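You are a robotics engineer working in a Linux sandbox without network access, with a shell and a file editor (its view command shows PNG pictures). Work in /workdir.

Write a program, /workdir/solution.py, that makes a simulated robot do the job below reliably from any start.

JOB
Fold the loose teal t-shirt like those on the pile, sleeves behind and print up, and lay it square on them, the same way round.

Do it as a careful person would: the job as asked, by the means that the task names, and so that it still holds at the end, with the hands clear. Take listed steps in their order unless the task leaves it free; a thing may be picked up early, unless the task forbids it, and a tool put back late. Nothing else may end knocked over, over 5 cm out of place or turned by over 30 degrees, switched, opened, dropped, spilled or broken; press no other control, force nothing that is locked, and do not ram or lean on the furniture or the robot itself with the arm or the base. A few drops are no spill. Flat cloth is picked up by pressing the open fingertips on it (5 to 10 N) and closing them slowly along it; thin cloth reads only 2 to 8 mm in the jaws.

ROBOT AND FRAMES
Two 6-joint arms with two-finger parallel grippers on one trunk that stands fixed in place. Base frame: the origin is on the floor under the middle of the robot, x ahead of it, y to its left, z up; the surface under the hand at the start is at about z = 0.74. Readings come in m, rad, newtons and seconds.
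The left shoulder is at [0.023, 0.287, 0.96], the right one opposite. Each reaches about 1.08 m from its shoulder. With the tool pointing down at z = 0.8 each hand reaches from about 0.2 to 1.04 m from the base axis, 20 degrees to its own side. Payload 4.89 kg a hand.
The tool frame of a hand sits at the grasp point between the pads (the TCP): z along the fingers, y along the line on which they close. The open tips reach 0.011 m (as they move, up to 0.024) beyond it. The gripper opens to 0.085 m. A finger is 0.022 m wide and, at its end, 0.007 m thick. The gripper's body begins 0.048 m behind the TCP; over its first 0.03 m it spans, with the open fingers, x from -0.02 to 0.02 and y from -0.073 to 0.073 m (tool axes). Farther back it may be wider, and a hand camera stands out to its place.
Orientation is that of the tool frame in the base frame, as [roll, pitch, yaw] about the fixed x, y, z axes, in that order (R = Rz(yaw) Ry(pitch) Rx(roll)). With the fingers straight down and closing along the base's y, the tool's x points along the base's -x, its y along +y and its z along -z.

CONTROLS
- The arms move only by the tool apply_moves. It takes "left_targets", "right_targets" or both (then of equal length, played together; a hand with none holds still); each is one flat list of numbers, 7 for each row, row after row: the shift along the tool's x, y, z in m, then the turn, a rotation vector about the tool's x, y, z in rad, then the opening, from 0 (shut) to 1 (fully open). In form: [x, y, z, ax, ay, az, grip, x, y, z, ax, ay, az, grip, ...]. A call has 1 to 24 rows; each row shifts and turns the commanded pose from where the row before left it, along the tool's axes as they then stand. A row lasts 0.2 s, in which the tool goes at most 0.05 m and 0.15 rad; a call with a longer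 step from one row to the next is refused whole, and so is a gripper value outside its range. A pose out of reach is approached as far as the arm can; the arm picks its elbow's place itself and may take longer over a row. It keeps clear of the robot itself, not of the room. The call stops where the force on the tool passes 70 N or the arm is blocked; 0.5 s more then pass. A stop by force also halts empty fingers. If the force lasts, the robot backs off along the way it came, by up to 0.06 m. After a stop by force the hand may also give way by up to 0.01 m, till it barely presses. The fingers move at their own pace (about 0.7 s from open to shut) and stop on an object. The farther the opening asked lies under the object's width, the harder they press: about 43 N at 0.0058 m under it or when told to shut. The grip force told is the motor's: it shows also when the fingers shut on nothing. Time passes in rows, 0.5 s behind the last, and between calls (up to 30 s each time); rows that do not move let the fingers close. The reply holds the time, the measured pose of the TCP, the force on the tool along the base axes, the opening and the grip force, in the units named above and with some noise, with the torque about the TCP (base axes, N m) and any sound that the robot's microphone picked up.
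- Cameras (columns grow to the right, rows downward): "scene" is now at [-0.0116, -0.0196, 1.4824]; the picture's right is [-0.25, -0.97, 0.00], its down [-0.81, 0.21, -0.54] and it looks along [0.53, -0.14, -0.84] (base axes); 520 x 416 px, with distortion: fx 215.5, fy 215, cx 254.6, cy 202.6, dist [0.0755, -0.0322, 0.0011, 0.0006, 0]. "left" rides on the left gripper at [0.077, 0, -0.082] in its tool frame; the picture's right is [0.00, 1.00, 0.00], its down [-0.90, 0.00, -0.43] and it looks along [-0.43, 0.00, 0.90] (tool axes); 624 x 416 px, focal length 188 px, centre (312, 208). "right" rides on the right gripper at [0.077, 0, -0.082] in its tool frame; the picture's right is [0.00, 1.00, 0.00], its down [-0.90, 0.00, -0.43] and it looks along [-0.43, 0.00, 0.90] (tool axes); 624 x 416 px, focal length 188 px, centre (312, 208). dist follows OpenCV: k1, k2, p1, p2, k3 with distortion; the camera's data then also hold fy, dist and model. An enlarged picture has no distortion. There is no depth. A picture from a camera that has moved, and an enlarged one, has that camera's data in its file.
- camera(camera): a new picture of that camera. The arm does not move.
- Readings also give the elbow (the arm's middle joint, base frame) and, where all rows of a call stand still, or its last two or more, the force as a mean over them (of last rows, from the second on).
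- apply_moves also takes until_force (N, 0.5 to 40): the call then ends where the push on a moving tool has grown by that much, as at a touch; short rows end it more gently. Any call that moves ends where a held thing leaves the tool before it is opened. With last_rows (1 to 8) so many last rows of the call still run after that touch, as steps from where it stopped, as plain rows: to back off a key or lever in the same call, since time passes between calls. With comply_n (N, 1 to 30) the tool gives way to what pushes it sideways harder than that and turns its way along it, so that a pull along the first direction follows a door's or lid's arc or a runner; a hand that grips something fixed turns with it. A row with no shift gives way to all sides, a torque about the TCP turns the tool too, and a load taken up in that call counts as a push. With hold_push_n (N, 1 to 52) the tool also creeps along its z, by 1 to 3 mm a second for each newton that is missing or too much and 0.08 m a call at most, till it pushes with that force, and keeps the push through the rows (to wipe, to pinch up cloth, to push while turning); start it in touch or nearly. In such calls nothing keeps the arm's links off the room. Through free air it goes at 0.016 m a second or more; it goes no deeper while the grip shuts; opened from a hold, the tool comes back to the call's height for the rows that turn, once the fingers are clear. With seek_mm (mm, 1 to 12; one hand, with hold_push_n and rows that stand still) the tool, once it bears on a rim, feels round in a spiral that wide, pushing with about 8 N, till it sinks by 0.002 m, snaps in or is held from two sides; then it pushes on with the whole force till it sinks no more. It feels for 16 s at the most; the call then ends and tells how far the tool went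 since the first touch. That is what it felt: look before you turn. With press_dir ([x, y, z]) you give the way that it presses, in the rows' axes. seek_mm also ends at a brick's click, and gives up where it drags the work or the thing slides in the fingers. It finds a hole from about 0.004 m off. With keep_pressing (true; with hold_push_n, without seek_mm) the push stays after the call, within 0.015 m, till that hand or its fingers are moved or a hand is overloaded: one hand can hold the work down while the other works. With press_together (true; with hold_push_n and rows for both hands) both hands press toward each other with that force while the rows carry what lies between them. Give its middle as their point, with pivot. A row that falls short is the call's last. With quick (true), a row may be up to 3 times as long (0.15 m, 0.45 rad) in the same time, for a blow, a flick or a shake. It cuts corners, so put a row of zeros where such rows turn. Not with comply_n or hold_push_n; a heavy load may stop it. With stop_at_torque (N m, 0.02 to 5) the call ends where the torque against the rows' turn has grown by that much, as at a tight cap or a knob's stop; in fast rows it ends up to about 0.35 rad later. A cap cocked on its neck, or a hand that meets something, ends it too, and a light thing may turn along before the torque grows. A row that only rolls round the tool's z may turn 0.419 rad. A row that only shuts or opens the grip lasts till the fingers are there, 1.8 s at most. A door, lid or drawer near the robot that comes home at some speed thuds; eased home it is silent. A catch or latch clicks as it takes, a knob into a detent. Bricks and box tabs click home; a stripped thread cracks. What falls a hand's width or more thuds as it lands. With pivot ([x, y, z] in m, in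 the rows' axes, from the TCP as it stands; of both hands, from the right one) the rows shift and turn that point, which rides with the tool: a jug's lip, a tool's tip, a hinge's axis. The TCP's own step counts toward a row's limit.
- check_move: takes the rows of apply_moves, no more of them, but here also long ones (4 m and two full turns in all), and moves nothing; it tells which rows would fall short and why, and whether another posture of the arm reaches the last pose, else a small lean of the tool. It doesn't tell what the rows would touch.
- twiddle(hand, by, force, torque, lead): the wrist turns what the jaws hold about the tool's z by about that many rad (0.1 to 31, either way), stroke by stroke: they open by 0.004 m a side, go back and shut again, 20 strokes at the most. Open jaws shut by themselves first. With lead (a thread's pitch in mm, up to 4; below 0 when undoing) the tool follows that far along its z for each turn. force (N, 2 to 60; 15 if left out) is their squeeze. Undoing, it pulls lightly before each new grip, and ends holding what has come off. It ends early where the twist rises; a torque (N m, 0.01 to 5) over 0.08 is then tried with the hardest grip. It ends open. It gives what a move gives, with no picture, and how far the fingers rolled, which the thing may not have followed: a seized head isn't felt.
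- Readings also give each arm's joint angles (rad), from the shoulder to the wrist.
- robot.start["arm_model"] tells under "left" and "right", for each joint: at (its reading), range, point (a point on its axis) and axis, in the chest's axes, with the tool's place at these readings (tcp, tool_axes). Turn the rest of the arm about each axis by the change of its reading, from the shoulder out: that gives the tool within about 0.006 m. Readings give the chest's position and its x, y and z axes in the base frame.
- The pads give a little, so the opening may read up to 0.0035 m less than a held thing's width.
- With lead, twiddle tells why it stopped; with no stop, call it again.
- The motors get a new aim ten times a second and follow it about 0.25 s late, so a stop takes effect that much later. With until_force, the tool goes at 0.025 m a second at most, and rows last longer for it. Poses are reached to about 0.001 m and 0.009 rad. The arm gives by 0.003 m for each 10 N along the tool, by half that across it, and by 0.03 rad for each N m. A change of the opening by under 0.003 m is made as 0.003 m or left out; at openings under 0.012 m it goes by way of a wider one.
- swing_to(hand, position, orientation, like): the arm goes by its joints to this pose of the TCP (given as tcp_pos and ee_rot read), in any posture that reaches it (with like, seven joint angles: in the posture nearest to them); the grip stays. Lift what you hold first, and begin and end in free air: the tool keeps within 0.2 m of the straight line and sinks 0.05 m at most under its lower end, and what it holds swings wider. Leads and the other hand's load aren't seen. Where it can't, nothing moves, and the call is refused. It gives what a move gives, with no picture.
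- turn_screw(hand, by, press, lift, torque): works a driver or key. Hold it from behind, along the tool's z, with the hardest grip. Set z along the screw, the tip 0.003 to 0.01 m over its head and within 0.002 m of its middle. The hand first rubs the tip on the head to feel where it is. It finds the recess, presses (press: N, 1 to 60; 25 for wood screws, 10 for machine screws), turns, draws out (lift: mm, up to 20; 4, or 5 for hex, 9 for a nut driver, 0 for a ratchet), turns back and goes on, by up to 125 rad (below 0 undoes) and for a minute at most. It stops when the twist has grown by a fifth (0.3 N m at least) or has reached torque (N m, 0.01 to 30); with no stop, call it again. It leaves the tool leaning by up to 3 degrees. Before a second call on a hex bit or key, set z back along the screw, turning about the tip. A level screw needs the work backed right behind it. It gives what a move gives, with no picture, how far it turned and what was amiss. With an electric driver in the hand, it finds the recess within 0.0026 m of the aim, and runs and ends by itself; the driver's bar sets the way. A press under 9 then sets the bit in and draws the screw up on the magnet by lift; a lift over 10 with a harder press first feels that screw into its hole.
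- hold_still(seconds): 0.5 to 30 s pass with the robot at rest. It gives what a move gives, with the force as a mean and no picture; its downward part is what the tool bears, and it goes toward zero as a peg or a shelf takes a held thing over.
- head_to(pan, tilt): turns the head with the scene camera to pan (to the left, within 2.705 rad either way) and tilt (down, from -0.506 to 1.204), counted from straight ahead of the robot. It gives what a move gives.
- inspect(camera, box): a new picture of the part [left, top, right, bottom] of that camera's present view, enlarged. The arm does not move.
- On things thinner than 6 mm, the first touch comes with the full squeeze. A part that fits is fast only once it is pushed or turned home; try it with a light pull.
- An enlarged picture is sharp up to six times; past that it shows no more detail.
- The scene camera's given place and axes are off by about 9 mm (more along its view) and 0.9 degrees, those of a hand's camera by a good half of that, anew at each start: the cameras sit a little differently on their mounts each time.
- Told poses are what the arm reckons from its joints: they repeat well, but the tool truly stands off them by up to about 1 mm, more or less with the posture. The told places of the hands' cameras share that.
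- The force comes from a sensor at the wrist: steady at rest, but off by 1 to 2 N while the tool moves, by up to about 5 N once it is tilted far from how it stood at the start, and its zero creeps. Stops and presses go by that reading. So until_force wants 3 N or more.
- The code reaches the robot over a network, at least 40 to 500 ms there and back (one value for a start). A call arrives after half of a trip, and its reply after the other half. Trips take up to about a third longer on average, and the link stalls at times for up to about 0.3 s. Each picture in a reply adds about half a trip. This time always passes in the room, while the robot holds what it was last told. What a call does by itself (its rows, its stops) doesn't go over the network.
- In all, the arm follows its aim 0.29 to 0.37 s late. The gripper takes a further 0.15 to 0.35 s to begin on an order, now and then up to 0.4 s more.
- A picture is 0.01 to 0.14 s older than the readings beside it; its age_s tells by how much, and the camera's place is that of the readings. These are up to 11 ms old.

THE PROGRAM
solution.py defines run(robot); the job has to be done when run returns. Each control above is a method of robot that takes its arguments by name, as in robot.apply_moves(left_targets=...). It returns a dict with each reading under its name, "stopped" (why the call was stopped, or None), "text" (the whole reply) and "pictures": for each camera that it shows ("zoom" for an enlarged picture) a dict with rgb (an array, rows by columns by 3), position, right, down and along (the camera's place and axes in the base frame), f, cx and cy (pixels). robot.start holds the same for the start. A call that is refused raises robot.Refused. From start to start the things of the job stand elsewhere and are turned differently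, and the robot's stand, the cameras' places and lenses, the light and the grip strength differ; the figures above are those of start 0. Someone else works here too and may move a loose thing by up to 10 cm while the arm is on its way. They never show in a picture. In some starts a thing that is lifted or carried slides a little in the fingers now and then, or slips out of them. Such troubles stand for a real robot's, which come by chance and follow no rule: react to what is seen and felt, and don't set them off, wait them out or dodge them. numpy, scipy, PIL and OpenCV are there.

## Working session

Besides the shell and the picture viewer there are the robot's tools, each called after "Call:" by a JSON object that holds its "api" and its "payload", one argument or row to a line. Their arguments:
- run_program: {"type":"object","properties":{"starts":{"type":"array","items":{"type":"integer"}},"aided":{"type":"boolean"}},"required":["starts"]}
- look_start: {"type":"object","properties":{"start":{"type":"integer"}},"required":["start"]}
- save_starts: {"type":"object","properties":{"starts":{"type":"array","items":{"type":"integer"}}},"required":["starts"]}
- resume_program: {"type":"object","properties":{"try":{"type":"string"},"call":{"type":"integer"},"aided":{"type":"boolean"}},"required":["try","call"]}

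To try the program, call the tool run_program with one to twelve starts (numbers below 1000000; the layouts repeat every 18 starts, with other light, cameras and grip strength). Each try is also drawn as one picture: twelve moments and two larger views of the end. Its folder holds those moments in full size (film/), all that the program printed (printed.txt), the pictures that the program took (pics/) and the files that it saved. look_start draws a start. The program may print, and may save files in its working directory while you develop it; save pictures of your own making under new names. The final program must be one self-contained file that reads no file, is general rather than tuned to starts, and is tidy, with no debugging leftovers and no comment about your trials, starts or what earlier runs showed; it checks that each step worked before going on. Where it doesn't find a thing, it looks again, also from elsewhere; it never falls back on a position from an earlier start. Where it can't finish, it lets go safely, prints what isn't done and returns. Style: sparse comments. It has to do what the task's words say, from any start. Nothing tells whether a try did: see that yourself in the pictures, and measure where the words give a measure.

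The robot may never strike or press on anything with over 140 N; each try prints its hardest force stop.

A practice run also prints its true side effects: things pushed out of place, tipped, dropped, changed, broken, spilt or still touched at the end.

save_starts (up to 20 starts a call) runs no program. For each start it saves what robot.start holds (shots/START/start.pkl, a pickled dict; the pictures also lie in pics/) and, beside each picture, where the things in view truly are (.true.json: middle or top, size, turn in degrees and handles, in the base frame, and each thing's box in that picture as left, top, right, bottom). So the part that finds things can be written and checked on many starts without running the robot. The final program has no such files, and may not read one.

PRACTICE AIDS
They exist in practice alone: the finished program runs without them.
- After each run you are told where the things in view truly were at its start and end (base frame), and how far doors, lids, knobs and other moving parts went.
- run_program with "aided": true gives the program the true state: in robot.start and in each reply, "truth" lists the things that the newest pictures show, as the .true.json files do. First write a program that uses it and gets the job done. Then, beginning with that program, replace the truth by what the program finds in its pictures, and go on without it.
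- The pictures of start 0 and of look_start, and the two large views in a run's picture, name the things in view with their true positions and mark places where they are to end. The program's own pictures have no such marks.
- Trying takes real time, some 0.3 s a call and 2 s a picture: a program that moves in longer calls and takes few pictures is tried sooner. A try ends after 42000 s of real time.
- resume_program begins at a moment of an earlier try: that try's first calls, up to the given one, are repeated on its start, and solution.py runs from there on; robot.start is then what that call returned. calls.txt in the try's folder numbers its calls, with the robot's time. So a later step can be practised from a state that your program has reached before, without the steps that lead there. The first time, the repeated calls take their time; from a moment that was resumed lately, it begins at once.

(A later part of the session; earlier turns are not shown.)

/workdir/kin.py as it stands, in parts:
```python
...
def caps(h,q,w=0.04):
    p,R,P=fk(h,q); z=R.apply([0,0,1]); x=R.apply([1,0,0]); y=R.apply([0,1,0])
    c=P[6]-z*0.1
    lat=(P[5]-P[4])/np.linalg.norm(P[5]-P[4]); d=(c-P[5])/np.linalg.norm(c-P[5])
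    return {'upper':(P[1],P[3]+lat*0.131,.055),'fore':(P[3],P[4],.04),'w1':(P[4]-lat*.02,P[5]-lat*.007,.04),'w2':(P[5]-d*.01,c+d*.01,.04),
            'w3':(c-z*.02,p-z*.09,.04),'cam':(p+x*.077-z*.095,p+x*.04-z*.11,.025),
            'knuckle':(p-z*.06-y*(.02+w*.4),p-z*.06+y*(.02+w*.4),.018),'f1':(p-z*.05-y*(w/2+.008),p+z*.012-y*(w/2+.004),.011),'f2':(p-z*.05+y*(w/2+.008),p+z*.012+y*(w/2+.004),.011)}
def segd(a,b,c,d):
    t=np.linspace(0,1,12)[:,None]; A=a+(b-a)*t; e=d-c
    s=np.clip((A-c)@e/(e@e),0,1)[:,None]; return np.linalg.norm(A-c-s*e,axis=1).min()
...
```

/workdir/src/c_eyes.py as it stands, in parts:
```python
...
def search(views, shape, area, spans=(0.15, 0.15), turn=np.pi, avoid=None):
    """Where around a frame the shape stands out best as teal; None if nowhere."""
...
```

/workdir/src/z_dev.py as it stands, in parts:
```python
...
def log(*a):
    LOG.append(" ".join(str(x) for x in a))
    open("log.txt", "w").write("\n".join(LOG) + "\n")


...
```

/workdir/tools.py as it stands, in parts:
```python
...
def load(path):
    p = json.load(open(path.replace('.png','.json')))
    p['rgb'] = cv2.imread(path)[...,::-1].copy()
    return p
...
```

```bash
cd /workdir; for s in 3 10 11 5; do echo "=== $s"; grep -E "CHECK|REACHED|start failed" runs/010_start$s/log.txt | cut -c1-520; done
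```

```text
=== 3
CHECK 0/0 {'right hand would fall short': 'row 20, 21, 22, 23 (row 20: joint 6 at its end (1 is at the shoulder); short by 0.011 m and 0.0 rad; no clear posture reaches the last pose from here; it does with the tool turned by [-0.367, 0.384, 0.0] rad about the base axes)'} right hand would fall short: row 20, 21, 22, 23 (row 20: joint 6 at its end (1 is at the shoulder); short by 0.011 m and 0.0 rad; no clear posture reaches the last pose from here; it does with the tool turned by [-0.367, 0.384, 0.0] rad about the
REACHED 0/0 {'left': [-0.07, 0.076], 'right': [-0.071, -0.076]} [0.071, 0.061] 0.014
CHECK -20/0 {'right hand would fall short': 'row 20, 21, 22, 23 (row 20: joint 6 at its end (1 is at the shoulder); short by 0.011 m and 0.0 rad; no clear posture reaches the last pose from here; it does with the tool turned by [-0.367, 0.384, 0.0] rad about the base axes)'} right hand would fall short: row 20, 21, 22, 23 (row 20: joint 6 at its end (1 is at the shoulder); short by 0.011 m and 0.0 rad; no clear posture reaches the last pose from here; it does with the tool turned by [-0.367, 0.384, 0.0] rad about t
REACHED -20/0 {'left': [-0.092, 0.076], 'right': [-0.092, -0.076]} [0.044, 0.054] 0.065
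CHECK -30/-15 {'left hand would fall short': 'row 13 (row 13: the arm would meet the other arm; short by 0.01 m and 0.0 rad; no clear posture reaches the last pose from here)'} left hand would fall short: row 13 (row 13: the arm would meet the other arm; short by 0.01 m and 0.0 rad; no clear posture reaches the last pose from here)
REACHED -30/-15 {'left': [-0.121, 0.078], 'right': [-0.13, -0.076]} [0.053, 0.066] 0.053
CHECK -10/10 {'left hand would fall short': 'row 8 (row 8: the arm would meet the other arm; short by 0.004 m and 0.0 rad; no clear posture reaches the last pose from here)', 'right hand would fall short': 'row 15, 16, 17, 18, 19, 20, 21, 22, 23 (row 15: joint 3, 6 at its end (1 is at the shoulder); short by 0.005 m and 0.0 rad; no clear posture reaches the last pose from here; it does with the tool turned by [0.367, 0.367, 0.07] rad about the base axes)'} left hand would fall short: row 8 (row 8: the arm would mee
REACHED -10/10 {'left': [-0.076, 0.077], 'right': [-0.08, -0.076]} [0.056, 0.032] 0.053
CHECK -20,10/-10,-10 {'left hand would fall short': 'row 11 (row 11: the arm would meet the other arm; short by 0.007 m and 0.0 rad; no clear posture reaches the last pose from here)', 'right hand would fall short': 'row 21, 22, 23 (row 21: joint 3, 6 at its end (1 is at the shoulder); short by 0.005 m and 0.0 rad; no clear posture reaches the last pose from here; it does with the tool turned by [-0.367, 0.367, -0.017] rad about the base axes)'} left hand would fall short: row 11 (row 11: the arm would meet the oth
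REACHED -20,10/-10,-10 {'left': [-0.103, 0.077], 'right': [-0.11, -0.076]} [0.041, 0.048] 0.026
CHECK -20,-14/0,10 {'left hand would fall short': 'row 10 (row 10: the arm would meet the other arm; short by 0.006 m and 0.0 rad; no clear posture reaches the last pose from here)', 'right hand would fall short': 'row 19, 20, 21, 22, 23 (row 19: joint 6 at its end (1 is at the shoulder); short by 0.005 m and 0.0 rad; no clear posture reaches the last pose from here; it does with the tool turned by [0.0, 0.262, 0.052] rad about the base axes)'} left hand would fall short: row 10 (row 10: the arm would meet the othe
REACHED -20,-14/0,10 {'left': [-0.094, 0.076], 'right': [-0.1, -0.076]} [0.109, 0.04] 0.049
=== 10
CHECK 0/0 {'left hand would fall short': 'row 11 (row 11: the arm would meet the other arm; short by 0.005 m and 0.0 rad; no clear posture reaches the last pose from here)', 'right hand would fall short': 'row 21, 22, 23 (row 21: joint 6 at its end (1 is at the shoulder); short by 0.005 m and 0.0 rad; another posture of the arm reaches the last pose)'} left hand would fall short: row 11 (row 11: the arm would meet the other arm; short by 0.005 m and 0.0 rad; no clear posture reaches the last pose from here) / right
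REACHED 0/0 {'left': [-0.104, 0.077], 'right': [-0.111, -0.075]} [0.054, 0.044] 0.001
CHECK -20/0 {'right hand would fall short': 'row 21, 22, 23 (row 21: joint 6 at its end (1 is at the shoulder); short by 0.005 m and 0.0 rad; another posture of the arm reaches the last pose)'} right hand would fall short: row 21, 22, 23 (row 21: joint 6 at its end (1 is at the shoulder); short by 0.005 m and 0.0 rad; another posture of the arm reaches the last pose)
REACHED -20/0 {'left': [-0.111, 0.077], 'right': [-0.109, -0.076]} [0.038, 0.044] 0.054
CHECK -30/-15 {'every row is in reach': ''} every row is in reach
REACHED -30/-15 {'left': [-0.136, 0.077], 'right': [-0.121, -0.076]} [0.041, 0.052] 0.039
CHECK -10/10 {'right hand would fall short': 'row 17, 18, 19, 20, 21, 22, 23 (row 17: joint 6 at its end (1 is at the shoulder); short by 0.01 m and 0.0 rad; no clear posture reaches the last pose from here; it does with the tool turned by [-0.017, 0.262, 0.0] rad about the base axes)'} right hand would fall short: row 17, 18, 19, 20, 21, 22, 23 (row 17: joint 6 at its end (1 is at the shoulder); short by 0.01 m and 0.0 rad; no clear posture reaches the last pose from here; it does with the tool turned by [-0.017, 
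REACHED -10/10 {'left': [-0.088, 0.076], 'right': [-0.087, -0.076]} [0.037, 0.036] 0.063
CHECK -20,10/-10,-10 {'right hand would fall short': 'row 23 (row 23: joint 3, 6 at its end (1 is at the shoulder); short by 0.01 m and 0.0 rad; another posture of the arm reaches the last pose)'} right hand would fall short: row 23 (row 23: joint 3, 6 at its end (1 is at the shoulder); short by 0.01 m and 0.0 rad; another posture of the arm reaches the last pose)
REACHED -20,10/-10,-10 {'left': [-0.12, 0.078], 'right': [-0.119, -0.077]} [0.038, 0.052] 0.013
CHECK -20,-14/0,10 {'left hand would fall short': 'row 12 (row 12: the arm would meet the other arm; short by 0.009 m and 0.0 rad; no clear posture reaches the last pose from here)', 'right hand would fall short': 'row 21, 22, 23 (row 21: joint 6 at its end (1 is at the shoulder); short by 0.01 m and 0.0 rad; another posture of the arm reaches the last pose)'} left hand would fall short: row 12 (row 12: the arm would meet the other arm; short by 0.009 m and 0.0 rad; no clear posture reaches the last pose from here)
REACHED -20,-14/0,10 {'left': [-0.111, 0.075], 'right': [-0.119, -0.076]} [0.097, 0.032] 0.052
=== 11
CHECK 0/0 {'every row is in reach': ''} every row is in reach
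REACHED 0/0 {'left': [-0.132, 0.076], 'right': [-0.132, -0.076]} [0.2, 0.062] 0.025
CHECK -20/0 {'left hand would fall short': 'row 17 (row 17: the arm would meet the other arm; short by 0.009 m and 0.0 rad; no clear posture reaches the last pose from here; it does with the tool turned by [-0.157, 0.506, 0.0] rad about the base axes)'} left hand would fall short: row 17 (row 17: the arm would meet the other arm; short by 0.009 m and 0.0 rad; no clear posture reaches the last pose from here; it does with the tool turned by [-0.157, 0.506, 0.0] rad about the base axes)
REACHED -20/0 {'left': [-0.161, 0.075], 'right': [-0.169, -0.076]} [0.199, 0.037] 0.051
CHECK -30/-15 {'left hand would fall short': 'row 20 (row 20: the arm would meet the other arm; short by 0.009 m and 0.0 rad; another posture of the arm reaches the last pose)'} left hand would fall short: row 20 (row 20: the arm would meet the other arm; short by 0.009 m and 0.0 rad; another posture of the arm reaches the last pose)
REACHED -30/-15 {'left': [-0.192, 0.077], 'right': [-0.202, -0.076]} [0.199, 0.069] 0.048
CHECK -10/10 {'right hand would fall short': "row 12, 13, 14, 15 (row 12: the arm would meet the robot's body; short by 0.005 m and 0.0 rad; no clear posture reaches the last pose from here; it does with the tool turned by [-0.157, 0.506, 0.0] rad about the base axes)"} right hand would fall short: row 12, 13, 14, 15 (row 12: the arm would meet the robot's body; short by 0.005 m and 0.0 rad; no clear posture reaches the last pose from here; it does with the tool turned by [-0.157, 0.506, 0.0] rad about the base axe
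REACHED -10/10 {'left': [-0.119, 0.076], 'right': [-0.113, -0.076]} [0.198, 0.031] 0.076
CHECK -20,10/-10,-10 {'left hand would fall short': 'row 19 (row 19: the arm would meet the other arm; short by 0.005 m and 0.0 rad; no clear posture reaches the last pose from here; it does with the tool turned by [-0.122, 0.506, 0.087] rad about the base axes)'} left hand would fall short: row 19 (row 19: the arm would meet the other arm; short by 0.005 m and 0.0 rad; no clear posture reaches the last pose from here; it does with the tool turned by [-0.122, 0.506, 0.087] rad about the base axes)
REACHED -20,10/-10,-10 {'left': [-0.183, 0.076], 'right': [-0.189, -0.076]} [0.15, 0.036] 0.0
CHECK -20,-14/0,10 {'left hand would fall short': 'row 17, 18, 19, 20, 21, 22, 23 (row 17: the arm would meet the other arm; short by 0.009 m and 0.0 rad; no clear posture reaches the last pose from here; it does with the tool turned by [-0.192, 0.471, -0.122] rad about the base axes)', 'right hand would fall short': "row 21 (row 21: the arm would meet the robot's body; short by 0.01 m and 0.0 rad; no clear posture reaches the last pose from here; it does with the tool turned by [-0.07, 0.244, 0.052] rad about the 
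REACHED -20,-14/0,10 {'left': [-0.161, 0.076], 'right': [-0.17, -0.076]} [0.203, 0.045] 0.047
=== 5
start failed 0/0 an arm can't go on (out of reach)
start failed -20/0 an arm can't go on (out of reach)
start failed -30/-15 an arm can't go on (out of reach)
start failed -10/10 an arm can't go on (out of reach)
start failed -20,10/-10,-10 an arm can't go on (out of reach)
start failed -20,-14/0,10 an arm can't go on (out of reach)
```

```bash
cd /workdir; for s in 3 10; do echo "=== $s"; grep -E "STATE" runs/010_start$s/log.txt | cut -c1-420; done; cat kin.py; cat mock2.py; cat rv.py
```

```text
=== 3
STATE !0/0 {'left_joint angles': [1.096, 0.979, 0.0, 0.848, 1.827, 1.569, -0.49], 'right_joint angles': [-0.915, -0.351, 0.0, 2.651, 2.304, 1.569, -2.47], 'left_gripper_width': 0.0248, 'stopped': 'stopped in row 9 (left hand): the arm was blocked (arm near the other arm); the commanded pose is now the measured one'} TEXT time_s: 10.4 / left_tcp_pos: [0.3203, -0.3814, 0.8559] / left_ee_rot: [-3.14, 0.0, 1.555] / left_
STATE !-20/0 {'left_joint angles': [1.026, 1.066, 0.0, 0.672, 1.548, 1.278, -0.59], 'right_joint angles': [-0.984, -0.431, 0.0, 2.688, 2.255, 1.573, -2.538], 'left_gripper_width': 0.0248, 'stopped': 'stopped in row 12 (left hand): the arm was blocked (arm near the other arm); the commanded pose is now the measured one'} TEXT time_s: 16.5 / left_tcp_pos: [0.3066, -0.3814, 0.8546] / left_ee_rot: [-2.794, 0.002, 1.553] 
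STATE !-30/-15 {'left_joint angles': [1.04, 1.038, 0.0, 0.73, 1.553, 1.225, -0.586], 'right_joint angles': [-0.883, -0.337, 0.0, 2.616, 2.117, 1.77, -2.421], 'left_gripper_width': 0.0248, 'stopped': None} TEXT time_s: 23.5 / left_tcp_pos: [0.2787, -0.379, 0.8547] / left_ee_rot: [-2.738, 0.005, 1.553] / left_ft_force: [0.8, 0.1, 0.5] / left_ft_torque: [-0.01, 0.12, 0.02] / left_gripper_width: 0.0248 / left_gripper_for
STATE !-10/10 {'left_joint angles': [1.056, 1.021, 0.0, 0.752, 1.684, 1.422, -0.538], 'right_joint angles': [-1.124, -0.562, 0.0, 2.77, 2.288, 1.419, -2.669], 'left_gripper_width': 0.0248, 'stopped': None} TEXT time_s: 29.6 / left_tcp_pos: [0.3188, -0.3812, 0.8565] / left_ee_rot: [-2.969, 0.0, 1.555] / left_ft_force: [0.6, 0.7, 1.0] / left_ft_torque: [-0.08, 0.08, 0.04] / left_gripper_width: 0.0248 / left_gripper_for
STATE !-20,10/-10,-10 {'left_joint angles': [1.075, 1.068, 0.0, 0.649, 1.538, 1.393, -0.546], 'right_joint angles': [-0.922, -0.489, 0.0, 2.731, 2.299, 1.681, -2.484], 'left_gripper_width': 0.0248, 'stopped': None} TEXT time_s: 35.6 / left_tcp_pos: [0.2929, -0.3818, 0.8553] / left_ee_rot: [-2.895, -0.063, 1.529] / left_ft_force: [0.6, 0.7, 0.6] / left_ft_torque: [-0.08, 0.09, 0.04] / left_gripper_width: 0.0248 / left
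STATE !-20,-14/0,10 {'left_joint angles': [0.99, 0.906, 0.0, 1.052, 1.969, 1.15, -0.552], 'right_joint angles': [-1.119, -0.398, 0.0, 2.634, 2.079, 1.491, -2.683], 'left_gripper_width': 0.0248, 'stopped': None} TEXT time_s: 41.9 / left_tcp_pos: [0.3048, -0.3758, 0.8536] / left_ee_rot: [-2.782, 0.224, 1.639] / left_ft_force: [-1.0, -0.1, 0.2] / left_ft_torque: [0.05, -0.11, 0.05] / left_gripper_width: 0.0248 / left_gr
=== 10
STATE !0/0 {'left_joint angles': [1.127, 1.037, 0.0, 0.735, 1.773, 1.574, -0.372], 'right_joint angles': [-0.997, -0.34, 0.0, 2.644, 2.307, 1.569, -2.635], 'left_gripper_width': 0.0253, 'stopped': None} TEXT time_s: 12.8 / left_tcp_pos: [0.3046, -0.4049, 0.856] / left_ee_rot: [3.138, 0.0, 1.642] / left_ft_force: [0.4, 0.9, 0.4] / left_ft_torque: [-0.11, 0.06, -0.04] / left_gripper_width: 0.0253 / left_gripper_force: 
STATE !-20/0 {'left_joint angles': [1.056, 1.094, 0.0, 0.62, 1.6, 1.323, -0.461], 'right_joint angles': [-0.993, -0.333, 0.0, 2.641, 2.311, 1.567, -2.63], 'left_gripper_width': 0.0253, 'stopped': 'stopped in row 13 (left hand): the arm was blocked (arm near the other arm); the commanded pose is now the measured one'} TEXT time_s: 20.0 / left_tcp_pos: [0.3044, -0.4046, 0.8544] / left_ee_rot: [-2.869, 0.005, 1.641] / l
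STATE !-30/-15 {'left_joint angles': [1.061, 1.086, 0.0, 0.642, 1.583, 1.257, -0.463], 'right_joint angles': [-0.916, -0.271, 0.0, 2.587, 2.244, 1.679, -2.557], 'left_gripper_width': 0.0253, 'stopped': 'stopped in row 14 (left hand): the arm was blocked (arm near the other arm); the commanded pose is now the measured one'} TEXT time_s: 26.3 / left_tcp_pos: [0.2815, -0.4054, 0.8553] / left_ee_rot: [-2.796, 0.009, 1.64
STATE !-10/10 {'left_joint angles': [1.059, 1.094, 0.0, 0.613, 1.634, 1.414, -0.447], 'right_joint angles': [-1.084, -0.38, 0.0, 2.704, 2.4, 1.408, -2.716], 'left_gripper_width': 0.0253, 'stopped': 'stopped in row 11 (left hand): the arm was blocked (arm near the other arm); the commanded pose is now the measured one'} TEXT time_s: 32.4 / left_tcp_pos: [0.3254, -0.404, 0.856] / left_ee_rot: [-2.969, 0.002, 1.642] / l
STATE !-20,10/-10,-10 {'left_joint angles': [1.086, 1.091, 0.0, 0.616, 1.6, 1.393, -0.429], 'right_joint angles': [-0.906, -0.342, 0.0, 2.679, 2.405, 1.682, -2.559], 'left_gripper_width': 0.0253, 'stopped': 'stopped in row 14 (left hand): the arm was blocked (arm near the other arm); the commanded pose is now the measured one'} TEXT time_s: 38.3 / left_tcp_pos: [0.2938, -0.405, 0.856] / left_ee_rot: [-2.936, -0.023, 
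STATE !-20,-14/0,10 {'left_joint angles': [1.004, 0.946, 0.0, 0.988, 1.991, 1.148, -0.436], 'right_joint angles': [-1.105, -0.288, 0.0, 2.576, 2.128, 1.501, -2.756], 'left_gripper_width': 0.0253, 'stopped': None} TEXT time_s: 44.5 / left_tcp_pos: [0.3053, -0.4001, 0.8549] / left_ee_rot: [-2.779, 0.229, 1.73] / left_ft_force: [0.6, 0.3, -0.3] / left_ft_torque: [0.0, 0.1, -0.03] / left_gripper_width: 0.0253 / left_grip
import numpy as np, pickle, json
from scipy.spatial.transform import Rotation as Rot
from scipy.optimize import least_squares
M=pickle.load(open('/workdir/shots/0/start.pkl','rb'))['arm_model']
def fk(h,q):
    m=M[h]; R=Rot.identity(); t=np.zeros(3); pts=[]
    for i in range(7):
        p=np.array(m['point'][i]); pts.append(R.apply(p)+t+[0,0,.96])
        if i==2: continue
        r=Rot.from_rotvec(np.array(m['axis'][i])*(q[i]-m['at'][i]))
        t=R.apply(p-r.apply(p))+t; R=R*r
    return R.apply(m['tcp'])+t+[0,0,.96], R*Rot.from_matrix(np.array(m['tool_axes']).T), pts
def ik(h,p,R,q0=None):
    m=M[h]; idx=[0,1,3,4,5,6]; lo,hi=np.array(m['range'])[idx].T
    def full(x): q=np.zeros(7); q[idx]=x; return q
    def f(x):
        a,b,_=fk(h,full(x)); return np.r_[a-p,0.3*(b*R.inv()).as_rotvec()]
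    q0=np.array(m['at'] if q0 is None else q0)[idx]
    r=least_squares(f,np.clip(q0,lo+1e-4,hi-1e-4),bounds=(lo,hi)); return full(r.x),np.linalg.norm(r.fun)

def caps(h,q,w=0.04):
    p,R,P=fk(h,q); z=R.apply([0,0,1]); x=R.apply([1,0,0]); y=R.apply([0,1,0])
    c=P[6]-z*0.1
    lat=(P[5]-P[4])/np.linalg.norm(P[5]-P[4]); d=(c-P[5])/np.linalg.norm(c-P[5])
    return {'upper':(P[1],P[3]+lat*0.131,.055),'fore':(P[3],P[4],.04),'w1':(P[4]-lat*.02,P[5]-lat*.007,.04),'w2':(P[5]-d*.01,c+d*.01,.04),
            'w3':(c-z*.02,p-z*.09,.04),'cam':(p+x*.077-z*.095,p+x*.04-z*.11,.025),
            'knuckle':(p-z*.06-y*(.02+w*.4),p-z*.06+y*(.02+w*.4),.018),'f1':(p-z*.05-y*(w/2+.008),p+z*.012-y*(w/2+.004),.011),'f2':(p-z*.05+y*(w/2+.008),p+z*.012+y*(w/2+.004),.011)}
def segd(a,b,c,d):
    t=np.linspace(0,1,12)[:,None]; A=a+(b-a)*t; e=d-c
    s=np.clip((A-c)@e/(e@e),0,1)[:,None]; return np.linalg.norm(A-c-s*e,axis=1).min()
def gap(ql,qr,wl=.04,wr=.04):
    L,R=caps('left',ql,wl),caps('right',qr,wr)
    return min((round(segd(*l[:2],*r[:2])-l[2]-r[2],3),a,b) for a,l in L.items() for b,r in R.items())
"""kinematic stand-in with drawn pictures"""
import sys, pickle, json, time, numpy as np, cv2
from scipy.spatial.transform import Rotation as Rot
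import kin, tools, solution as X
class Refused(Exception): pass
def truth(s):
    t=json.load(open(f'shots/{s%18}/pics/000_scene.true.json'))['things']
    oc=np.array(t[0]['own_corners'])[:,:2]; T=np.array([(0,-.1825),(0,.1825),(.386,.2745),(.386,-.2745)])
    A,B=T-T.mean(0),oc-oc.mean(0); a=np.arctan2((A[:,0]*B[:,1]-A[:,1]*B[:,0]).sum(),(A*B).sum())
    return X.Frame([*(oc.mean(0)+.057*np.array([np.cos(a),np.sin(a)])),.74],a),X.Frame([*t[1]['centre'][:2],.8],np.radians(t[1]['yaw']+90))
class Mock:
    Refused=Refused
    def __init__(s,n,check=True,jit=None):
        s.start=pickle.load(open(f'/workdir/shots/{n%18}/start.pkl','rb')); s.id=n
        s.st=dict(s.start); s.q={h:np.array(s.start[h+'_joint angles']) for h in('left','right')}; s.check=check; s.n=0
        s.pose={h:(np.array(s.st[h+'_tcp_pos']),Rot.from_euler('xyz',s.st[h+'_ee_rot'])) for h in s.q}; s.w={h:.085 for h in s.q}
        s.F,s.P=truth(n); s.shape=X.SHIRT; s.h=.003; s.lag=.2; s.mingap=(1,); s.events={}
        if n>=18:
            r=np.random.default_rng(n); s.lag=r.uniform(-.1,.5)
            s.F=s.F.moved(*r.normal(0,[.01,.01,.03])); s.P=s.P.moved(*r.normal(0,[.01,.01,.03]))
    def where(s):
        f=sys._getframe(); out=[]
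        while f:
            if f.f_code.co_filename.endswith('solution.py') and f.f_code.co_name not in('send','move','do','run'): out.append(f'{f.f_code.co_name}:{f.f_lineno}')
            f=f.f_back
        return '<'.join(out)
    def tick(s):
        s.n+=1
        if s.n in s.events: s.events[s.n](s)
    def apply_moves(s,left_targets=None,right_targets=None,**kw):
        s.st=dict(s.st); s.tick(); stop=None
        if left_targets and right_targets: assert len(left_targets)==len(right_targets)
        T={h:np.array(t).reshape(-1,7) for h,t in(('left',left_targets),('right',right_targets)) if t}
        n=len(next(iter(T.values()))); assert n<=24
        said=set(); before=dict(s.pose)
        for k in range(n):
            for h,t in T.items():
                r=t[k]; p,R=s.pose[h]
                assert np.linalg.norm(r[:3])<=.05 and np.linalg.norm(r[3:6])<=.15 and 0<=r[6]<=1,(r,s.where())
                s.pose[h]=(p+R.apply(r[:3]),R*Rot.from_rotvec(r[3:6])); s.w[h]=r[6]*.085
                if 'until_force' in kw:
                    z=.8006 if np.abs(s.P.local(p)).max()<.11 else .7394
                    if s.pose[h][0][2]<z+.0245: s.pose[h][0][2]=z+.0245; stop='the force on the tool changed by as much as was asked'
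            if s.check and (k%2==1 or k==n-1):
                for h in T:
                    s.q[h],e=kin.ik(h,*s.pose[h],s.q[h])
                    if e>.002 and h not in said: said.add(h); print(s.id,'!! unreachable',s.where(),k,h,s.pose[h][0].round(3),round(e,3),s.q[h].round(2))
                gp=kin.gap(s.q['left'],s.q['right'],s.w['left'],s.w['right']); s.mingap=min(s.mingap,gp)
                if gp[0]<.018 and 'gap' not in said: said.add('gap'); print(s.id,'!! close',s.where(),k,gp)
            if stop: break
        if 'hold_push_n' in kw and n>5:
            (p0,R0),(p1,R1)=before['right'],s.pose['right']; turn=-np.array(right_targets).reshape(-1,7)[:,5].sum()
            s.F=X.Frame(s.F.origin+(p1-p0)*(1,1,0),s.F.angle+turn*(1-s.lag/np.pi))
        for h in T:
            p,R=s.pose[h]
            s.st[h+'_tcp_pos']=p.round(4).tolist(); s.st[h+'_ee_rot']=R.as_euler('xyz').round(3).tolist(); s.st[h+'_gripper_width']=max(.008,s.w[h]); s.st[h+'_joint angles']=s.q[h].round(3).tolist()
        s.st['time_s']=round(s.st['time_s']+.2*n+.7,1); s.st['pictures']={}; s.st['stopped']=stop
        return s.st
    def camera(s,camera):
        s.tick(); pic=dict(s.start['pictures'][camera])
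        if camera!='scene':
            p,R=s.pose[camera]
            pic.update(position=p+R.apply([.077,0,-.082]),right=R.apply([0,1,0]),down=R.apply([-.9024,0,-.431]),along=R.apply([-.431,0,.9024]))
        im=np.empty(pic['rgb'].shape,np.uint8); im[:]=(180,172,150)
        for shape,F,h in((s.shape,s.F,s.h),(X.PILE,s.P,0)):
            polys=[]
            for poly in shape:
                d=np.concatenate([np.linspace(a,b,20,endpoint=False) for a,b in zip(poly,np.roll(poly,-1,0))])
                px=tools.project(pic,F(d[:,0],d[:,1],h)); px=px[np.isfinite(px).all(1)]
                if len(px)>2: polys.append(np.round(np.clip(px-.5,-5000,5000)*16).astype(np.int32))
            if polys: cv2.fillPoly(im,polys,(62,100,112),cv2.LINE_8,4)
        pic['rgb']=im
        return dict(s.st,pictures={camera:pic})
    def inspect(s,camera,box): return dict(s.st,pictures={'zoom':s.camera(camera)['pictures'][camera]})
    def head_to(s,pan,tilt): s.tick(); return s.st
    def hold_still(s,seconds): s.tick(); return s.st
fold=X.Job.fold
def fake_fold(job,*a):
    ok=fold(job,*a); m=job.robot.__dict__.get("r",job.robot)
    if ok:
        if m.shape is X.SHIRT: m.shape=X.HALF_FOLDED
        elif m.shape is X.HALF_FOLDED: m.shape=X.STRIP
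        else: m.shape=X.PACKET; m.F=m.F.moved(.12,0); m.h=.012
    return ok
X.Job.fold=fake_fold
lay=X.Job.lay_down
def fake_lay(job,*a):
    lay(job,*a); m=job.robot.__dict__.get("r",job.robot); m.shape=X.PILE; m.F=m.P.moved(0,0); m.h=.012
X.Job.lay_down=fake_lay
if __name__=='__main__':
    np.set_printoptions(suppress=True)
    for n in map(int,sys.argv[1:]):
        m=Mock(n); t0=time.time(); X.run(m)
        print(n,'time',m.st['time_s'],'calls',m.n,'gap',m.mingap,round(time.time()-t0),flush=True)
"""review helpers for runs of the vision program"""
import re, ast
from tools import *
import importlib.util
def src():
    ns={}; exec(''.join(open(f'src/{f}.py').read() for f in('a_base','b_arms','c_eyes','d_job')),ns); return ns
X=src()
def info(run):
    L=open(f'runs/{run}/log.txt').read().split('\n'); d={'log':L}
    for l in L:
        if l.startswith('SURVEY'):
            a,b=l[7:].split(' MOUNTS '); a=ast.literal_eval(a); d['table']=X['Frame'](a[:3],a[3]); d['mounts']={k:np.array(v) for k,v in ast.literal_eval(b).items()}; d['mounts']['scene']=np.zeros(6)
        if l.startswith('PILE ['): a=ast.literal_eval(l[5:]); d['pile']=X['Frame'](a[:3],a[3])
        if l.startswith('LOCATE'): a=ast.literal_eval(re.search(r'\[.*?\]',l).group()); d.setdefault('seen',[]).append(X['Frame'](a[:3],a[3]))
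    return d
def view(run,name,d): return X['View'](load(pics(run)[name]),name.split('_')[1],d['mounts'])
def top(run,name,d,F,h,half=(.16,.16),res=.0007,k=1.4):
    v=view(run,name,d); place,axes=v.camera(); p=dict(v.picture,position=place,right=axes[:,0],down=axes[:,1],along=axes[:,2])
    return bright(ortho(p,F.origin,F.angle,half,F.origin[2]+h,res),k)
def box(im,hu,hv,half=(.16,.16),res=.0007,col=(255,255,0)):
    im=np.ascontiguousarray(im); cv2.rectangle(im,(int((half[1]-hv)/res),int((half[0]-hu)/res)),(int((half[1]+hv)/res),int((half[0]+hu)/res)),col,1); return im
def finals(runs,cols=4):
    ims=[]
    for r in runs:
        d=info(r)
        if 'pile' not in d: continue
        ims.append(label(box(top(r,nth(r,'right',-1),d,d['pile'],.012),.122,.1075),r.split('start')[1]))
    save('v/a.png',montage(ims,cols))
```

```bash
cd /workdir; head -30 runs/010_start5/log.txt | cut -c1-330; cat > vt5.py <<'E'
import re, ast, numpy as np, kin
for s in (3,10,11):
    for l in open(f'runs/010_start{s}/log.txt'):
        if l.startswith('STATE'):
            d=ast.literal_eval(re.search(r'\{.*?\}',l).group())
            ql,qr=np.array(d['left_joint angles']),np.array(d['right_joint angles'])
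            L,R=kin.caps('left',ql,.025),kin.caps('right',qr,.025)
            g=sorted((round(kin.segd(*l[:2],*r[:2])-l[2]-r[2],3),a,b) for a,l in L.items() for b,r in R.items())
            print(s,l.split()[1],bool(d['stopped']),[(float(a),b,c) for a,b,c in g[:4]])
E
python vt5.py; python - <<'E'
import pickle
M=pickle.load(open('/workdir/shots/0/start.pkl','rb'))['arm_model']
print(M['right'])
E
```

```text
  1 t=3.0  | l z=1.0267 F=[0.6, 0.3, 0.1] w=0.0204 | r z=1.0263 F=[0.2, 0.2, -0.2] w=0.0204 
   leans 0.03 0.14 [[0.0, -35.0], [0.0, 0.0]] 0.0
  2 t=6.4  | l z=0.9621 F=[0.4, -2.0, 1.2] w=0.0204 | r z=0.9659 F=[-0.2, 0.1, 0.1] w=0.0204 
  3 t=7.8  | l z=0.9392 F=[0.8, -1.8, 1.4] w=0.0204 | r z=0.922 F=[0.7, -0.1, 0.4] w=0.0204 
  4 t=9.5  | l z=0.9378 F=[0.1, -1.4, 0.8] w=0.0236 | r z=0.908 F=[0.1, -0.4, 0.1] w=0.0232 
  5 t=10.5  | l z=0.9353 F=[0.6, -1.5, 0.8] w=0.0236 | r z=0.8977 F=[0.7, 0.0, 0.3] w=0.0232 
  6 t=11.6  | l z=0.9352 F=[0.4, -1.9, 0.8] w=0.0236 | r z=0.8916 F=[0.0, 0.1, -0.1] w=0.0232 
  7 t=12.7  | l z=0.9339 F=[0.6, -1.2, 0.8] w=0.0236 | r z=0.8871 F=[0.6, 0.2, 0.1] w=0.0232 
start failed 0/0 an arm can't go on (out of reach)
STATE ! {'left_joint angles': [0.976, 1.374, 0.0, 0.024, 1.819, 1.393, -0.384], 'right_joint angles': [-0.801, 0.166, 0.0, 2.096, 2.262, 1.569, -2.546], 'left_gripper_width': 0.0236, 'stopped': None} TEXT time_s: 12.7 / left_tcp_pos: [0.4695, -0.5003, 0.9339] / left_ee_rot: [3.138, 0.454, 1.743] / left_ft_force: [0.6, -1.2, 0.8]
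  8 t=14.6  | l z=0.962 F=[0.4, -2.0, 1.1] w=0.0204 | r z=0.9662 F=[0.1, -0.3, -0.1] w=0.0204 
  9 t=15.9  | l z=0.941 F=[0.8, -1.9, 1.0] w=0.0204 | r z=0.9228 F=[0.2, 0.1, 0.2] w=0.0204 
  10 t=16.9  | l z=0.9398 F=[0.9, -1.7, 1.1] w=0.0204 | r z=0.9114 F=[0.1, 0.3, -0.3] w=0.0204 
  11 t=18.6  | l z=0.9384 F=[1.3, -1.3, 1.6] w=0.0236 | r z=0.9001 F=[0.0, -0.1, 0.0] w=0.0232 
  12 t=19.6  | l z=0.9374 F=[0.8, -1.1, 1.4] w=0.0236 | r z=0.8929 F=[0.4, -0.1, 0.2] w=0.0232 
  13 t=20.6  | l z=0.9353 F=[0.5, -1.3, 1.5] w=0.0236 | r z=0.8882 F=[0.3, 0.0, 0.4] w=0.0232 
start failed -20/0 an arm can't go on (out of reach)
STATE ! {'left_joint angles': [0.951, 1.361, 0.0, 0.052, 1.815, 1.3, -0.382], 'right_joint angles': [-0.796, 0.169, 0.0, 2.087, 2.253, 1.576, -2.539], 'left_gripper_width': 0.0236, 'stopped': None} TEXT time_s: 20.6 / left_tcp_pos: [0.4708, -0.4983, 0.9353] / left_ee_rot: [-3.051, 0.473, 1.773] / left_ft_force: [0.5, -1.3, 1.5] 
  14 t=22.5  | l z=0.9625 F=[0.6, -1.7, 0.7] w=0.0204 | r z=0.9664 F=[-0.2, -0.1, -0.3] w=0.0204 
  15 t=23.8  | l z=0.9437 F=[1.2, -1.1, 1.5] w=0.0204 | r z=0.9299 F=[0.4, 0.3, 0.7] w=0.0204 
  16 t=24.8  | l z=0.9428 F=[0.9, -1.7, 0.9] w=0.0204 | r z=0.9207 F=[0.4, 0.0, 0.3] w=0.0204 
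  17 t=26.4  | l z=0.9417 F=[0.8, -1.4, 1.3] w=0.0232 | r z=0.9111 F=[0.0, 0.1, 0.6] w=0.0232 
  18 t=27.5  | l z=0.9408 F=[0.9, -1.7, 1.2] w=0.0236 | r z=0.9055 F=[0.2, 0.3, 0.3] w=0.0232 
  19 t=28.5  | l z=0.9396 F=[1.2, -1.8, 1.5] w=0.0236 | r z=0.9009 F=[-0.2, -0.3, 0.4] w=0.0232 
start failed -30/-15 an arm can't go on (out of reach)
STATE ! {'left_joint angles': [0.939, 1.34, 0.0, 0.093, 1.841, 1.258, -0.394], 'right_joint angles': [-0.73, 0.213, 0.0, 1.972, 2.087, 1.689, -2.466], 'left_gripper_width': 0.0236, 'stopped': None} TEXT time_s: 28.5 / left_tcp_pos: [0.4731, -0.4988, 0.9396] / left_ee_rot: [-3.018, 0.496, 1.773] / left_ft_force: [1.2, -1.8, 1.5] 
  20 t=30.4  | l z=0.9616 F=[0.4, -1.5, 0.9] w=0.0204 | r z=0.9665 F=[-0.3, 0.2, -0.4] w=0.0204 
  21 t=31.7  | l z=0.9406 F=[0.3, -1.3, 1.6] w=0.0204 | r z=0.9227 F=[0.1, 0.0, -0.4] w=0.0204 
  22 t=32.7  | l z=0.9395 F=[0.9, -1.7, 1.0] w=0.0204 | r z=0.9118 F=[0.1, -0.1, -0.3] w=0.0204 
  23 t=34.4  | l z=0.9385 F=[0.4, -1.6, 0.8] w=0.0236 | r z=0.8997 F=[0.3, 0.2, 0.0] w=0.0232 
3 !0/0 True [(0.015, 'w2', 'w2'), (0.017, 'w3', 'w2'), (0.022, 'w2', 'w1'), (0.025, 'w3', 'w1')]
3 !-20/0 True [(0.063, 'knuckle', 'upper'), (0.074, 'w3', 'upper'), (0.078, 'w3', 'w3'), (0.079, 'f1', 'upper')]
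3 !-30/-15 False [(0.05, 'knuckle', 'upper'), (0.056, 'w2', 'w2'), (0.056, 'w3', 'w2'), (0.061, 'w3', 'upper')]
3 !-10/10 False [(0.05, 'knuckle', 'upper'), (0.057, 'w3', 'upper'), (0.061, 'w2', 'upper'), (0.068, 'f1', 'upper')]
3 !-20,10/-10,-10 False [(0.029, 'w2', 'w2'), (0.03, 'w3', 'w2'), (0.036, 'w2', 'w3'), (0.039, 'w3', 'w3')]
3 !-20,-14/0,10 False [(0.046, 'knuckle', 'upper'), (0.057, 'w3', 'upper'), (0.063, 'f1', 'upper'), (0.082, 'cam', 'upper')]
10 !0/0 False [(-0.002, 'w2', 'w2'), (0.001, 'w3', 'w2'), (0.007, 'w2', 'w1'), (0.01, 'w2', 'upper')]
10 !-20/0 True [(0.055, 'w3', 'w2'), (0.057, 'w2', 'w2'), (0.062, 'w3', 'w1'), (0.064, 'knuckle', 'upper')]
10 !-30/-15 True [(0.041, 'w2', 'w2'), (0.042, 'w3', 'w2'), (0.048, 'w2', 'w1'), (0.049, 'w3', 'w1')]
10 !-10/10 True [(0.061, 'w2', 'upper'), (0.064, 'w3', 'w2'), (0.067, 'knuckle', 'upper'), (0.067, 'w2', 'w2')]
10 !-20,10/-10,-10 True [(0.016, 'w2', 'w2'), (0.016, 'w3', 'w2'), (0.025, 'w3', 'w1'), (0.028, 'w2', 'w1')]
10 !-20,-14/0,10 False [(0.05, 'knuckle', 'upper'), (0.059, 'w3', 'upper'), (0.068, 'f1', 'upper'), (0.073, 'cam', 'upper')]
11 !0/0 True [(0.022, 'w2', 'w2'), (0.028, 'w3', 'w2'), (0.029, 'w2', 'w1'), (0.035, 'w3', 'w1')]
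11 !-20/0 False [(0.048, 'knuckle', 'upper'), (0.059, 'w3', 'upper'), (0.064, 'f1', 'upper'), (0.08, 'w3', 'w3')]
11 !-30/-15 False [(0.045, 'knuckle', 'upper'), (0.06, 'f1', 'upper'), (0.06, 'w3', 'upper'), (0.077, 'w3', 'w3')]
11 !-10/10 False [(0.076, 'w3', 'w3'), (0.078, 'knuckle', 'upper'), (0.081, 'w2', 'w2'), (0.083, 'w3', 'w2')]
11 !-20,10/-10,-10 False [(0.001, 'w2', 'w2'), (0.001, 'w2', 'w3'), (0.004, 'w3', 'w3'), (0.006, 'w3', 'w2')]
11 !-20,-14/0,10 False [(0.047, 'knuckle', 'upper'), (0.058, 'w3', 'upper'), (0.063, 'f1', 'upper'), (0.094, 'cam', 'upper')]
{'at': [-0.29095, 0.04555, 0.0, 1.87413, 1.91969, 1.57062, -0.29182], 'range': [[-2.96706, 2.96706], [-1.65806, 1.95477], [0.0, 0.0], [0.03491, 2.86234], [-1.15192, 4.76475], [-2.96706, 2.96706], [-3.05433, 3.05433]], 'point': [[0.06, -0.42, 0.0], [0.0996, -0.2878, 0.0], [0.0996, -0.2878, 0.0], [0.0806, -0.4189, 0.4246], [0.4334, -0.5246, 0.2905], [0.4699, -0.4029, 0.2905], [0.5657, -0.4316, 0.1905]], 'axis': [[0.0, 0.0, 1.0], [0.2869, 0.9579, 0.0], [0.0, 0.0, 0.0], [0.2869, 0.9579, 0.0], [-0.2869, -0.9579, 0.0], [-0.9579, 0.2869, 0.0], [0.0001, 0.0002, -1.0]], 'slides': [False, False, False, False, False, False, False], 'tcp': [0.5657, -0.4315, 0.0485], 'tool_axes': [[-1.0, -0.0007, -0.0001], [-0.0007, 1.0, 0.0002], [0.0001, 0.0002, -1.0]]}
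```

```bash
cd /workdir; ls runs | tail -20; cat tools.py | head -70; grep -v "^  [0-9]" runs/009_start116/log.txt | cut -c1-260
```

```text
007_start29
007_start30
007_start32
007_start33
009_start100
009_start101
009_start104
009_start105
009_start108
009_start109
009_start110
009_start111
009_start113
009_start114
009_start116
009_start117
010_start10
010_start11
010_start3
010_start5
import numpy as np, cv2, json, pickle, glob, os
def project(pic, P):
    d = np.asarray(P, float) - np.asarray(pic['position'])
    z = d @ np.asarray(pic['along'])
    z = np.where(z > 1e-3, z, np.nan)
    x = d @ np.asarray(pic['right']) / z
    y = d @ np.asarray(pic['down']) / z
    if pic.get('dist') is not None:
        k1,k2,p1,p2,k3 = pic['dist']
        r2 = x*x+y*y
        g = 1+k1*r2+k2*r2**2+k3*r2**3
        x, y = x*g+2*p1*x*y+p2*(r2+2*x*x), y*g+p1*(r2+2*y*y)+2*p2*x*y
        x = np.where(r2<3.0, x, np.nan)
    return np.stack([pic['cx']+pic['f']*x, pic['cy']+pic.get('fy',pic['f'])*y], -1)
def ortho(pic, centre, ang, half, z, res=0.001):
    n0, n1 = int(2*half[0]/res), int(2*half[1]/res)
    u = half[0]-(np.arange(n0)+.5)*res; v = half[1]-(np.arange(n1)+.5)*res
    U,V = np.meshgrid(u,v,indexing='ij')
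    c,s = np.cos(ang), np.sin(ang)
    P = np.stack([centre[0]+c*U-s*V, centre[1]+s*U+c*V, np.full_like(U,z)],-1)
    m = np.nan_to_num(project(pic,P), nan=-10).astype(np.float32)
    return cv2.remap(pic['rgb'], m[...,0]-.5, m[...,1]-.5, cv2.INTER_CUBIC)
def load(path):
    p = json.load(open(path.replace('.png','.json')))
    p['rgb'] = cv2.imread(path)[...,::-1].copy()
    return p
def save(path, rgb): cv2.imwrite(path, np.ascontiguousarray(rgb[...,::-1]))
def grid(im, half, res=0.001, step=0.05):
    im = im.copy()
    for k in range(-20,21):
        r = int(round((half[0]-k*step)/res)); c = int(round((half[1]-k*step)/res))
        col = (255,255,0) if k==0 else (255,255,255)
        if 0<=r<im.shape[0]: im[r,::4]=col
        if 0<=c<im.shape[1]: im[::4,c]=col
    return im
def montage(ims, cols, w=None):
    h = max(i.shape[0] for i in ims); ww = max(i.shape[1] for i in ims)
    rows = -(-len(ims)//cols)
    out = np.zeros((rows*h, cols*ww,3),np.uint8)
    for k,i in enumerate(ims):
        out[k//cols*h:k//cols*h+i.shape[0], k%cols*ww:k%cols*ww+i.shape[1]] = i
    if w and out.shape[1]>w: out = cv2.resize(out,None,fx=w/out.shape[1],fy=w/out.shape[1],interpolation=cv2.INTER_AREA)
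    return out
def bright(im, k=1.5): return np.clip(im.astype(float)*k,0,255).astype(np.uint8)
def sheet(run, names=None, cols=3, out='v/a.png', w=1872, k=1.4):
    fs = sorted(glob.glob(f'runs/{run}/pics/*.png'))
    if names is not None: fs = [f for f in fs if any(n in os.path.basename(f) for n in names)]
    ims=[]
    for f in fs:
        im = bright(load(f)['rgb'],k)
        s = min(624/im.shape[1], 416/im.shape[0])
        im = cv2.resize(im,None,fx=s,fy=s,interpolation=cv2.INTER_AREA)
        cv2.putText(im, os.path.basename(f)[:-4], (5,18), 0, .6, (255,255,0), 2); ims.append(im)
    save(out, montage(ims, cols, w))
def frame(s):
    t=json.load(open(f'shots/{s%18}/pics/000_scene.true.json'))['things'][0]
    oc=np.array(t['own_corners']); hem=(oc[0]+oc[1])/2; nk=np.array(t['neck'])
    a=np.arctan2(*(nk-hem)[[1,0]])
    return hem[:2], a
def label(im,t):
    im=np.ascontiguousarray(im); cv2.putText(im,str(t),(5,20),0,.7,(255,255,0),2); return im
def pileframe(s):
    t=json.load(open(f'shots/{s%18}/pics/000_scene.true.json'))['things'][1]
    return np.array(t['centre'][:2]), np.radians(t['yaw']+90)
def pics(run): return {os.path.basename(f)[:-4]:f for f in sorted(glob.glob(f'runs/{run}/pics/*.png'))}
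def two(run,l,r,centre,a,half,z=.75,res=.001):
    P=pics(run); L=ortho(load(P[l]),centre,a,half,z,res); R=ortho(load(P[r]),centre,a,half,z,res)
    n=L.shape[1]//2; R=np.clip(R*(L[:,n-20:n+20].mean((0,1))/R[:,n-20:n+20].mean((0,1))),0,255).astype(np.uint8)
    return np.hstack([L[:,:n],R[:,n:]])
def nth(run,kind,k): return [n for n in pics(run) if n.endswith(kind)][k]
TUNE {'lean': 0.26, 'release': 0.022, 'bite': 0.034, 'twist': 10}
   fit survey share 0.99 moved 0.0079
SURVEY [0.5737, 0.1133, 0.7402, 0.3043] MOUNTS {'left': [0.00271, -0.0024, -0.00119, 0.00335, -0.00064, -0.00402], 'right': [-0.00106, 0.00247, 0.01125, 0.00813, 0.01457, 0.00214]}
   fit locate share 1.0 moved 0.0014
LOCATE the shirt [0.5731, 0.1131, 0.7402, 0.3052] in table [-0.001, -0.0] 0.1 extent [-0.25, -0.278] [0.244, 0.278]
TRUTH the shirt centre [0.012, 0.001, 0.002] top 0.007 neck [0.236, 0.0, 0.002] corners [[-0.247, 0.185, 0.003], [-0.25, -0.179, 0.002], [0.137, -0.274, 0.003], [0.14, 0.275, 0.003]] own [[-0.25, -0.179, 0.002], [-0.247, 0.185, 0.003], [0.14, 0.275, 0.003], [0
   fit unmoved<pinch<fold<fold_side share 0.95 moved 0.0043
   fit locate<fold_side share 0.58 moved 0.0041
   fit locate<fold_side share 0.99 moved 0.0036
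LOCATE the shirt [0.5714, 0.1158, 0.7402, 0.3108] in table [-0.001, 0.003] 0.4 extent [-0.256, -0.278] [0.244, 0.1]
TRUTH the shirt centre [0.011, -0.033, 0.004] top 0.019 neck [0.235, 0.0, 0.002] corners [[-0.247, 0.098, 0.01], [-0.249, -0.179, 0.002], [0.137, -0.274, 0.002], [0.229, 0.096, 0.007]] own [[-0.249, -0.179, 0.002], [-0.244, 0.027, 0.018], [0.131, -0.056, 0.015
   fit unmoved<pinch<fold<fold_side share 0.89 moved 0.003
   fit locate<fold_side share 0.57 moved 0.0111
   fit locate<fold_side share 1.0 moved 0.0074
LOCATE the shirt [0.5712, 0.1116, 0.7402, 0.3107] in table [-0.003, -0.001] 0.4 extent [-0.254, -0.102] [0.244, 0.1]
TRUTH the shirt centre [0.012, 0.001, 0.006] top 0.021 neck [0.236, -0.001, 0.002] corners [[-0.246, 0.101, 0.01], [-0.247, -0.099, 0.002], [0.228, -0.096, 0.006], [0.231, 0.094, 0.006]] own [[-0.24, -0.031, 0.017], [-0.241, 0.031, 0.018], [0.132, -0.055, 0.01
   fit unmoved<pinch<fold<fold_hem share 0.96 moved 0.0088
   fit locate<fold_hem share 1.0 moved 0.0118
LOCATE the folded shirt [0.7099, 0.1513, 0.7402, 0.388] in table [0.141, -0.005] 4.8 extent [-0.122, -0.104] [0.116, 0.104]
TRUTH the folded shirt centre [-0.011, -0.0, 0.011] top 0.034 neck [0.109, -0.003, 0.002] corners [[-0.12, 0.104, 0.012], [-0.114, -0.1, 0.005], [0.116, -0.098, 0.009], [0.116, 0.1, 0.02]] own [[0.118, -0.044, 0.005], [0.118, 0.038, 0.005], [0.007, -0.055, 0.0
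   fit unmoved<turn_round share 0.98 moved 0.0049
   fit locate<turn_round share 0.98 moved 0.0096
LOCATE the folded shirt [0.5121, 0.0932, 0.7402, -2.8814] in table [-0.065, -0.001] 177.5 extent [-0.122, -0.102] [0.114, 0.102]
TRUTH the folded shirt centre [-0.012, -0.001, 0.01] top 0.035 neck [0.106, -0.004, 0.002] corners [[0.113, -0.098, 0.009], [0.113, 0.097, 0.018], [-0.122, 0.103, 0.013], [-0.114, -0.1, 0.005]] own [[0.115, -0.044, 0.005], [0.115, 0.036, 0.005], [0.005, -0.056
   fit survey_pile share 1.0 moved 0.0045
   fit survey_pile share 1.0 moved 0.0022
PILE [0.489, -0.3341, 0.8035, -0.0351]
   leans 0.0 0.0 [[0.0, -0.0], [0.0, 0.0]] 0.0
   fit unmoved<pinch<pick_up share 1.0 moved 0.0019
TRUTH hang centre [-0.006, 0.005, -0.092] top 0.021 neck [0.004, 0.008, -0.216] corners [[-0.05, 0.116, -0.197], [-0.054, -0.09, -0.191], [0.009, -0.095, -0.069], [0.003, 0.113, -0.156]] own [[-0.02, 0.09, -0.213], [-0.017, -0.059, -0.218], [-0.0, 0.049, -0.13
   leans 0.147 0.235 [[20.0, -0.0], [20.0, 0.0]] 0.0
   leans 0.0 0.0 [[0.0, -0.0], [0.0, 0.0]] 0.0
   leans 0.03 0.147 [[10.0, -0.0], [10.0, 0.0]] 0.0
   leans -0.091 0.018 [[10.0, -0.0], [10.0, 0.0]] 0.0
   leans -0.146 0.05 [[10.0, -0.0], [10.0, 0.0]] 0.0
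TRUTH end centre [-0.01, 0.006, 0.011] top 0.031 neck [0.109, 0.018, 0.001] corners [[-0.127, 0.094, 0.019], [-0.111, -0.1, 0.025], [0.109, -0.094, 0.019], [0.086, 0.127, 0.01]] own [[0.098, 0.101, 0.003], [0.113, -0.071, 0.008], [0.046, 0.039, 0.015], [0.032,
PILE true in mine [-0.001, 0.0011] 0.0
```

```bash
cd /workdir; head -16 runs/009_start101/log.txt | cut -c1-300; cat runs/009_start101/printed.txt | tail -5; grep STATE runs/010_start11/log.txt | cut -c1-200
```

```text
TUNE {'lean': 0.26, 'release': 0.022, 'bite': 0.04, 'twist': 14}
  1 pic scene look<find<survey
  2 pic scene look<find<survey
  3 t=5.4 look_down<survey | l z=1.0509 F=[-0.4, 0.3, -0.2] w=0.0851 | r z=1.051 F=[0.2, -0.7, -0.3] w=0.0851 
  4 pic left look<look_down<survey
  5 pic right look<look_down<survey
  6 t=8.6 touch<survey | l z=0.7902 F=[-0.8, -0.6, 0.6] w=0.0 
  7 t=11.6 touch<survey | l z=0.7643 F=[-0.5, 0.1, 0.3] w=0.0 stopped in row 11 (left hand): the force on the tool passed its limit at 70 N (the readings are from after the stop); the commanded pose is now the measured one
Not done: an arm can't go on (stopped in row 11 (left hand): the force on the tool passed its limit at 70 N (the readings are from after the stop); the commanded pose is now the measured one).
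STATE !0/0 {'left_joint angles': [1.075, 0.661, 0.0, 1.436, 2.096, 1.573, -0.202], 'right_joint angles': [-0.48, -0.442, 0.0, 2.693, 2.251, 1.571, -2.347], 'left_gripper_width': 0.0255, 'stopped': 'st
STATE !-20/0 {'left_joint angles': [0.99, 0.674, 0.0, 1.431, 2.009, 1.239, -0.304], 'right_joint angles': [-0.625, -0.658, 0.0, 2.758, 2.101, 1.569, -2.492], 'left_gripper_width': 0.0255, 'stopped': N
STATE !-30/-15 {'left_joint angles': [0.974, 0.695, 0.0, 1.429, 1.951, 1.073, -0.339], 'right_joint angles': [-0.487, -0.482, 0.0, 2.676, 2.012, 1.752, -2.337], 'left_gripper_width': 0.0255, 'stopped'
STATE !-10/10 {'left_joint angles': [0.991, 0.665, 0.0, 1.428, 2.046, 1.401, -0.284], 'right_joint angles': [-0.578, -0.527, 0.0, 2.772, 2.351, 1.438, -2.44], 'left_gripper_width': 0.0255, 'stopped': 
STATE !-20,10/-10,-10 {'left_joint angles': [1.038, 0.764, 0.0, 1.237, 1.744, 1.283, -0.304], 'right_joint angles': [-0.391, -0.553, 0.0, 2.761, 2.199, 1.785, -2.271], 'left_gripper_width': 0.0255, 's
STATE !-20,-14/0,10 {'left_joint angles': [0.963, 0.593, 0.0, 1.676, 2.409, 1.168, -0.234], 'right_joint angles': [-0.757, -0.586, 0.0, 2.707, 1.974, 1.487, -2.637], 'left_gripper_width': 0.0255, 'sto
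```

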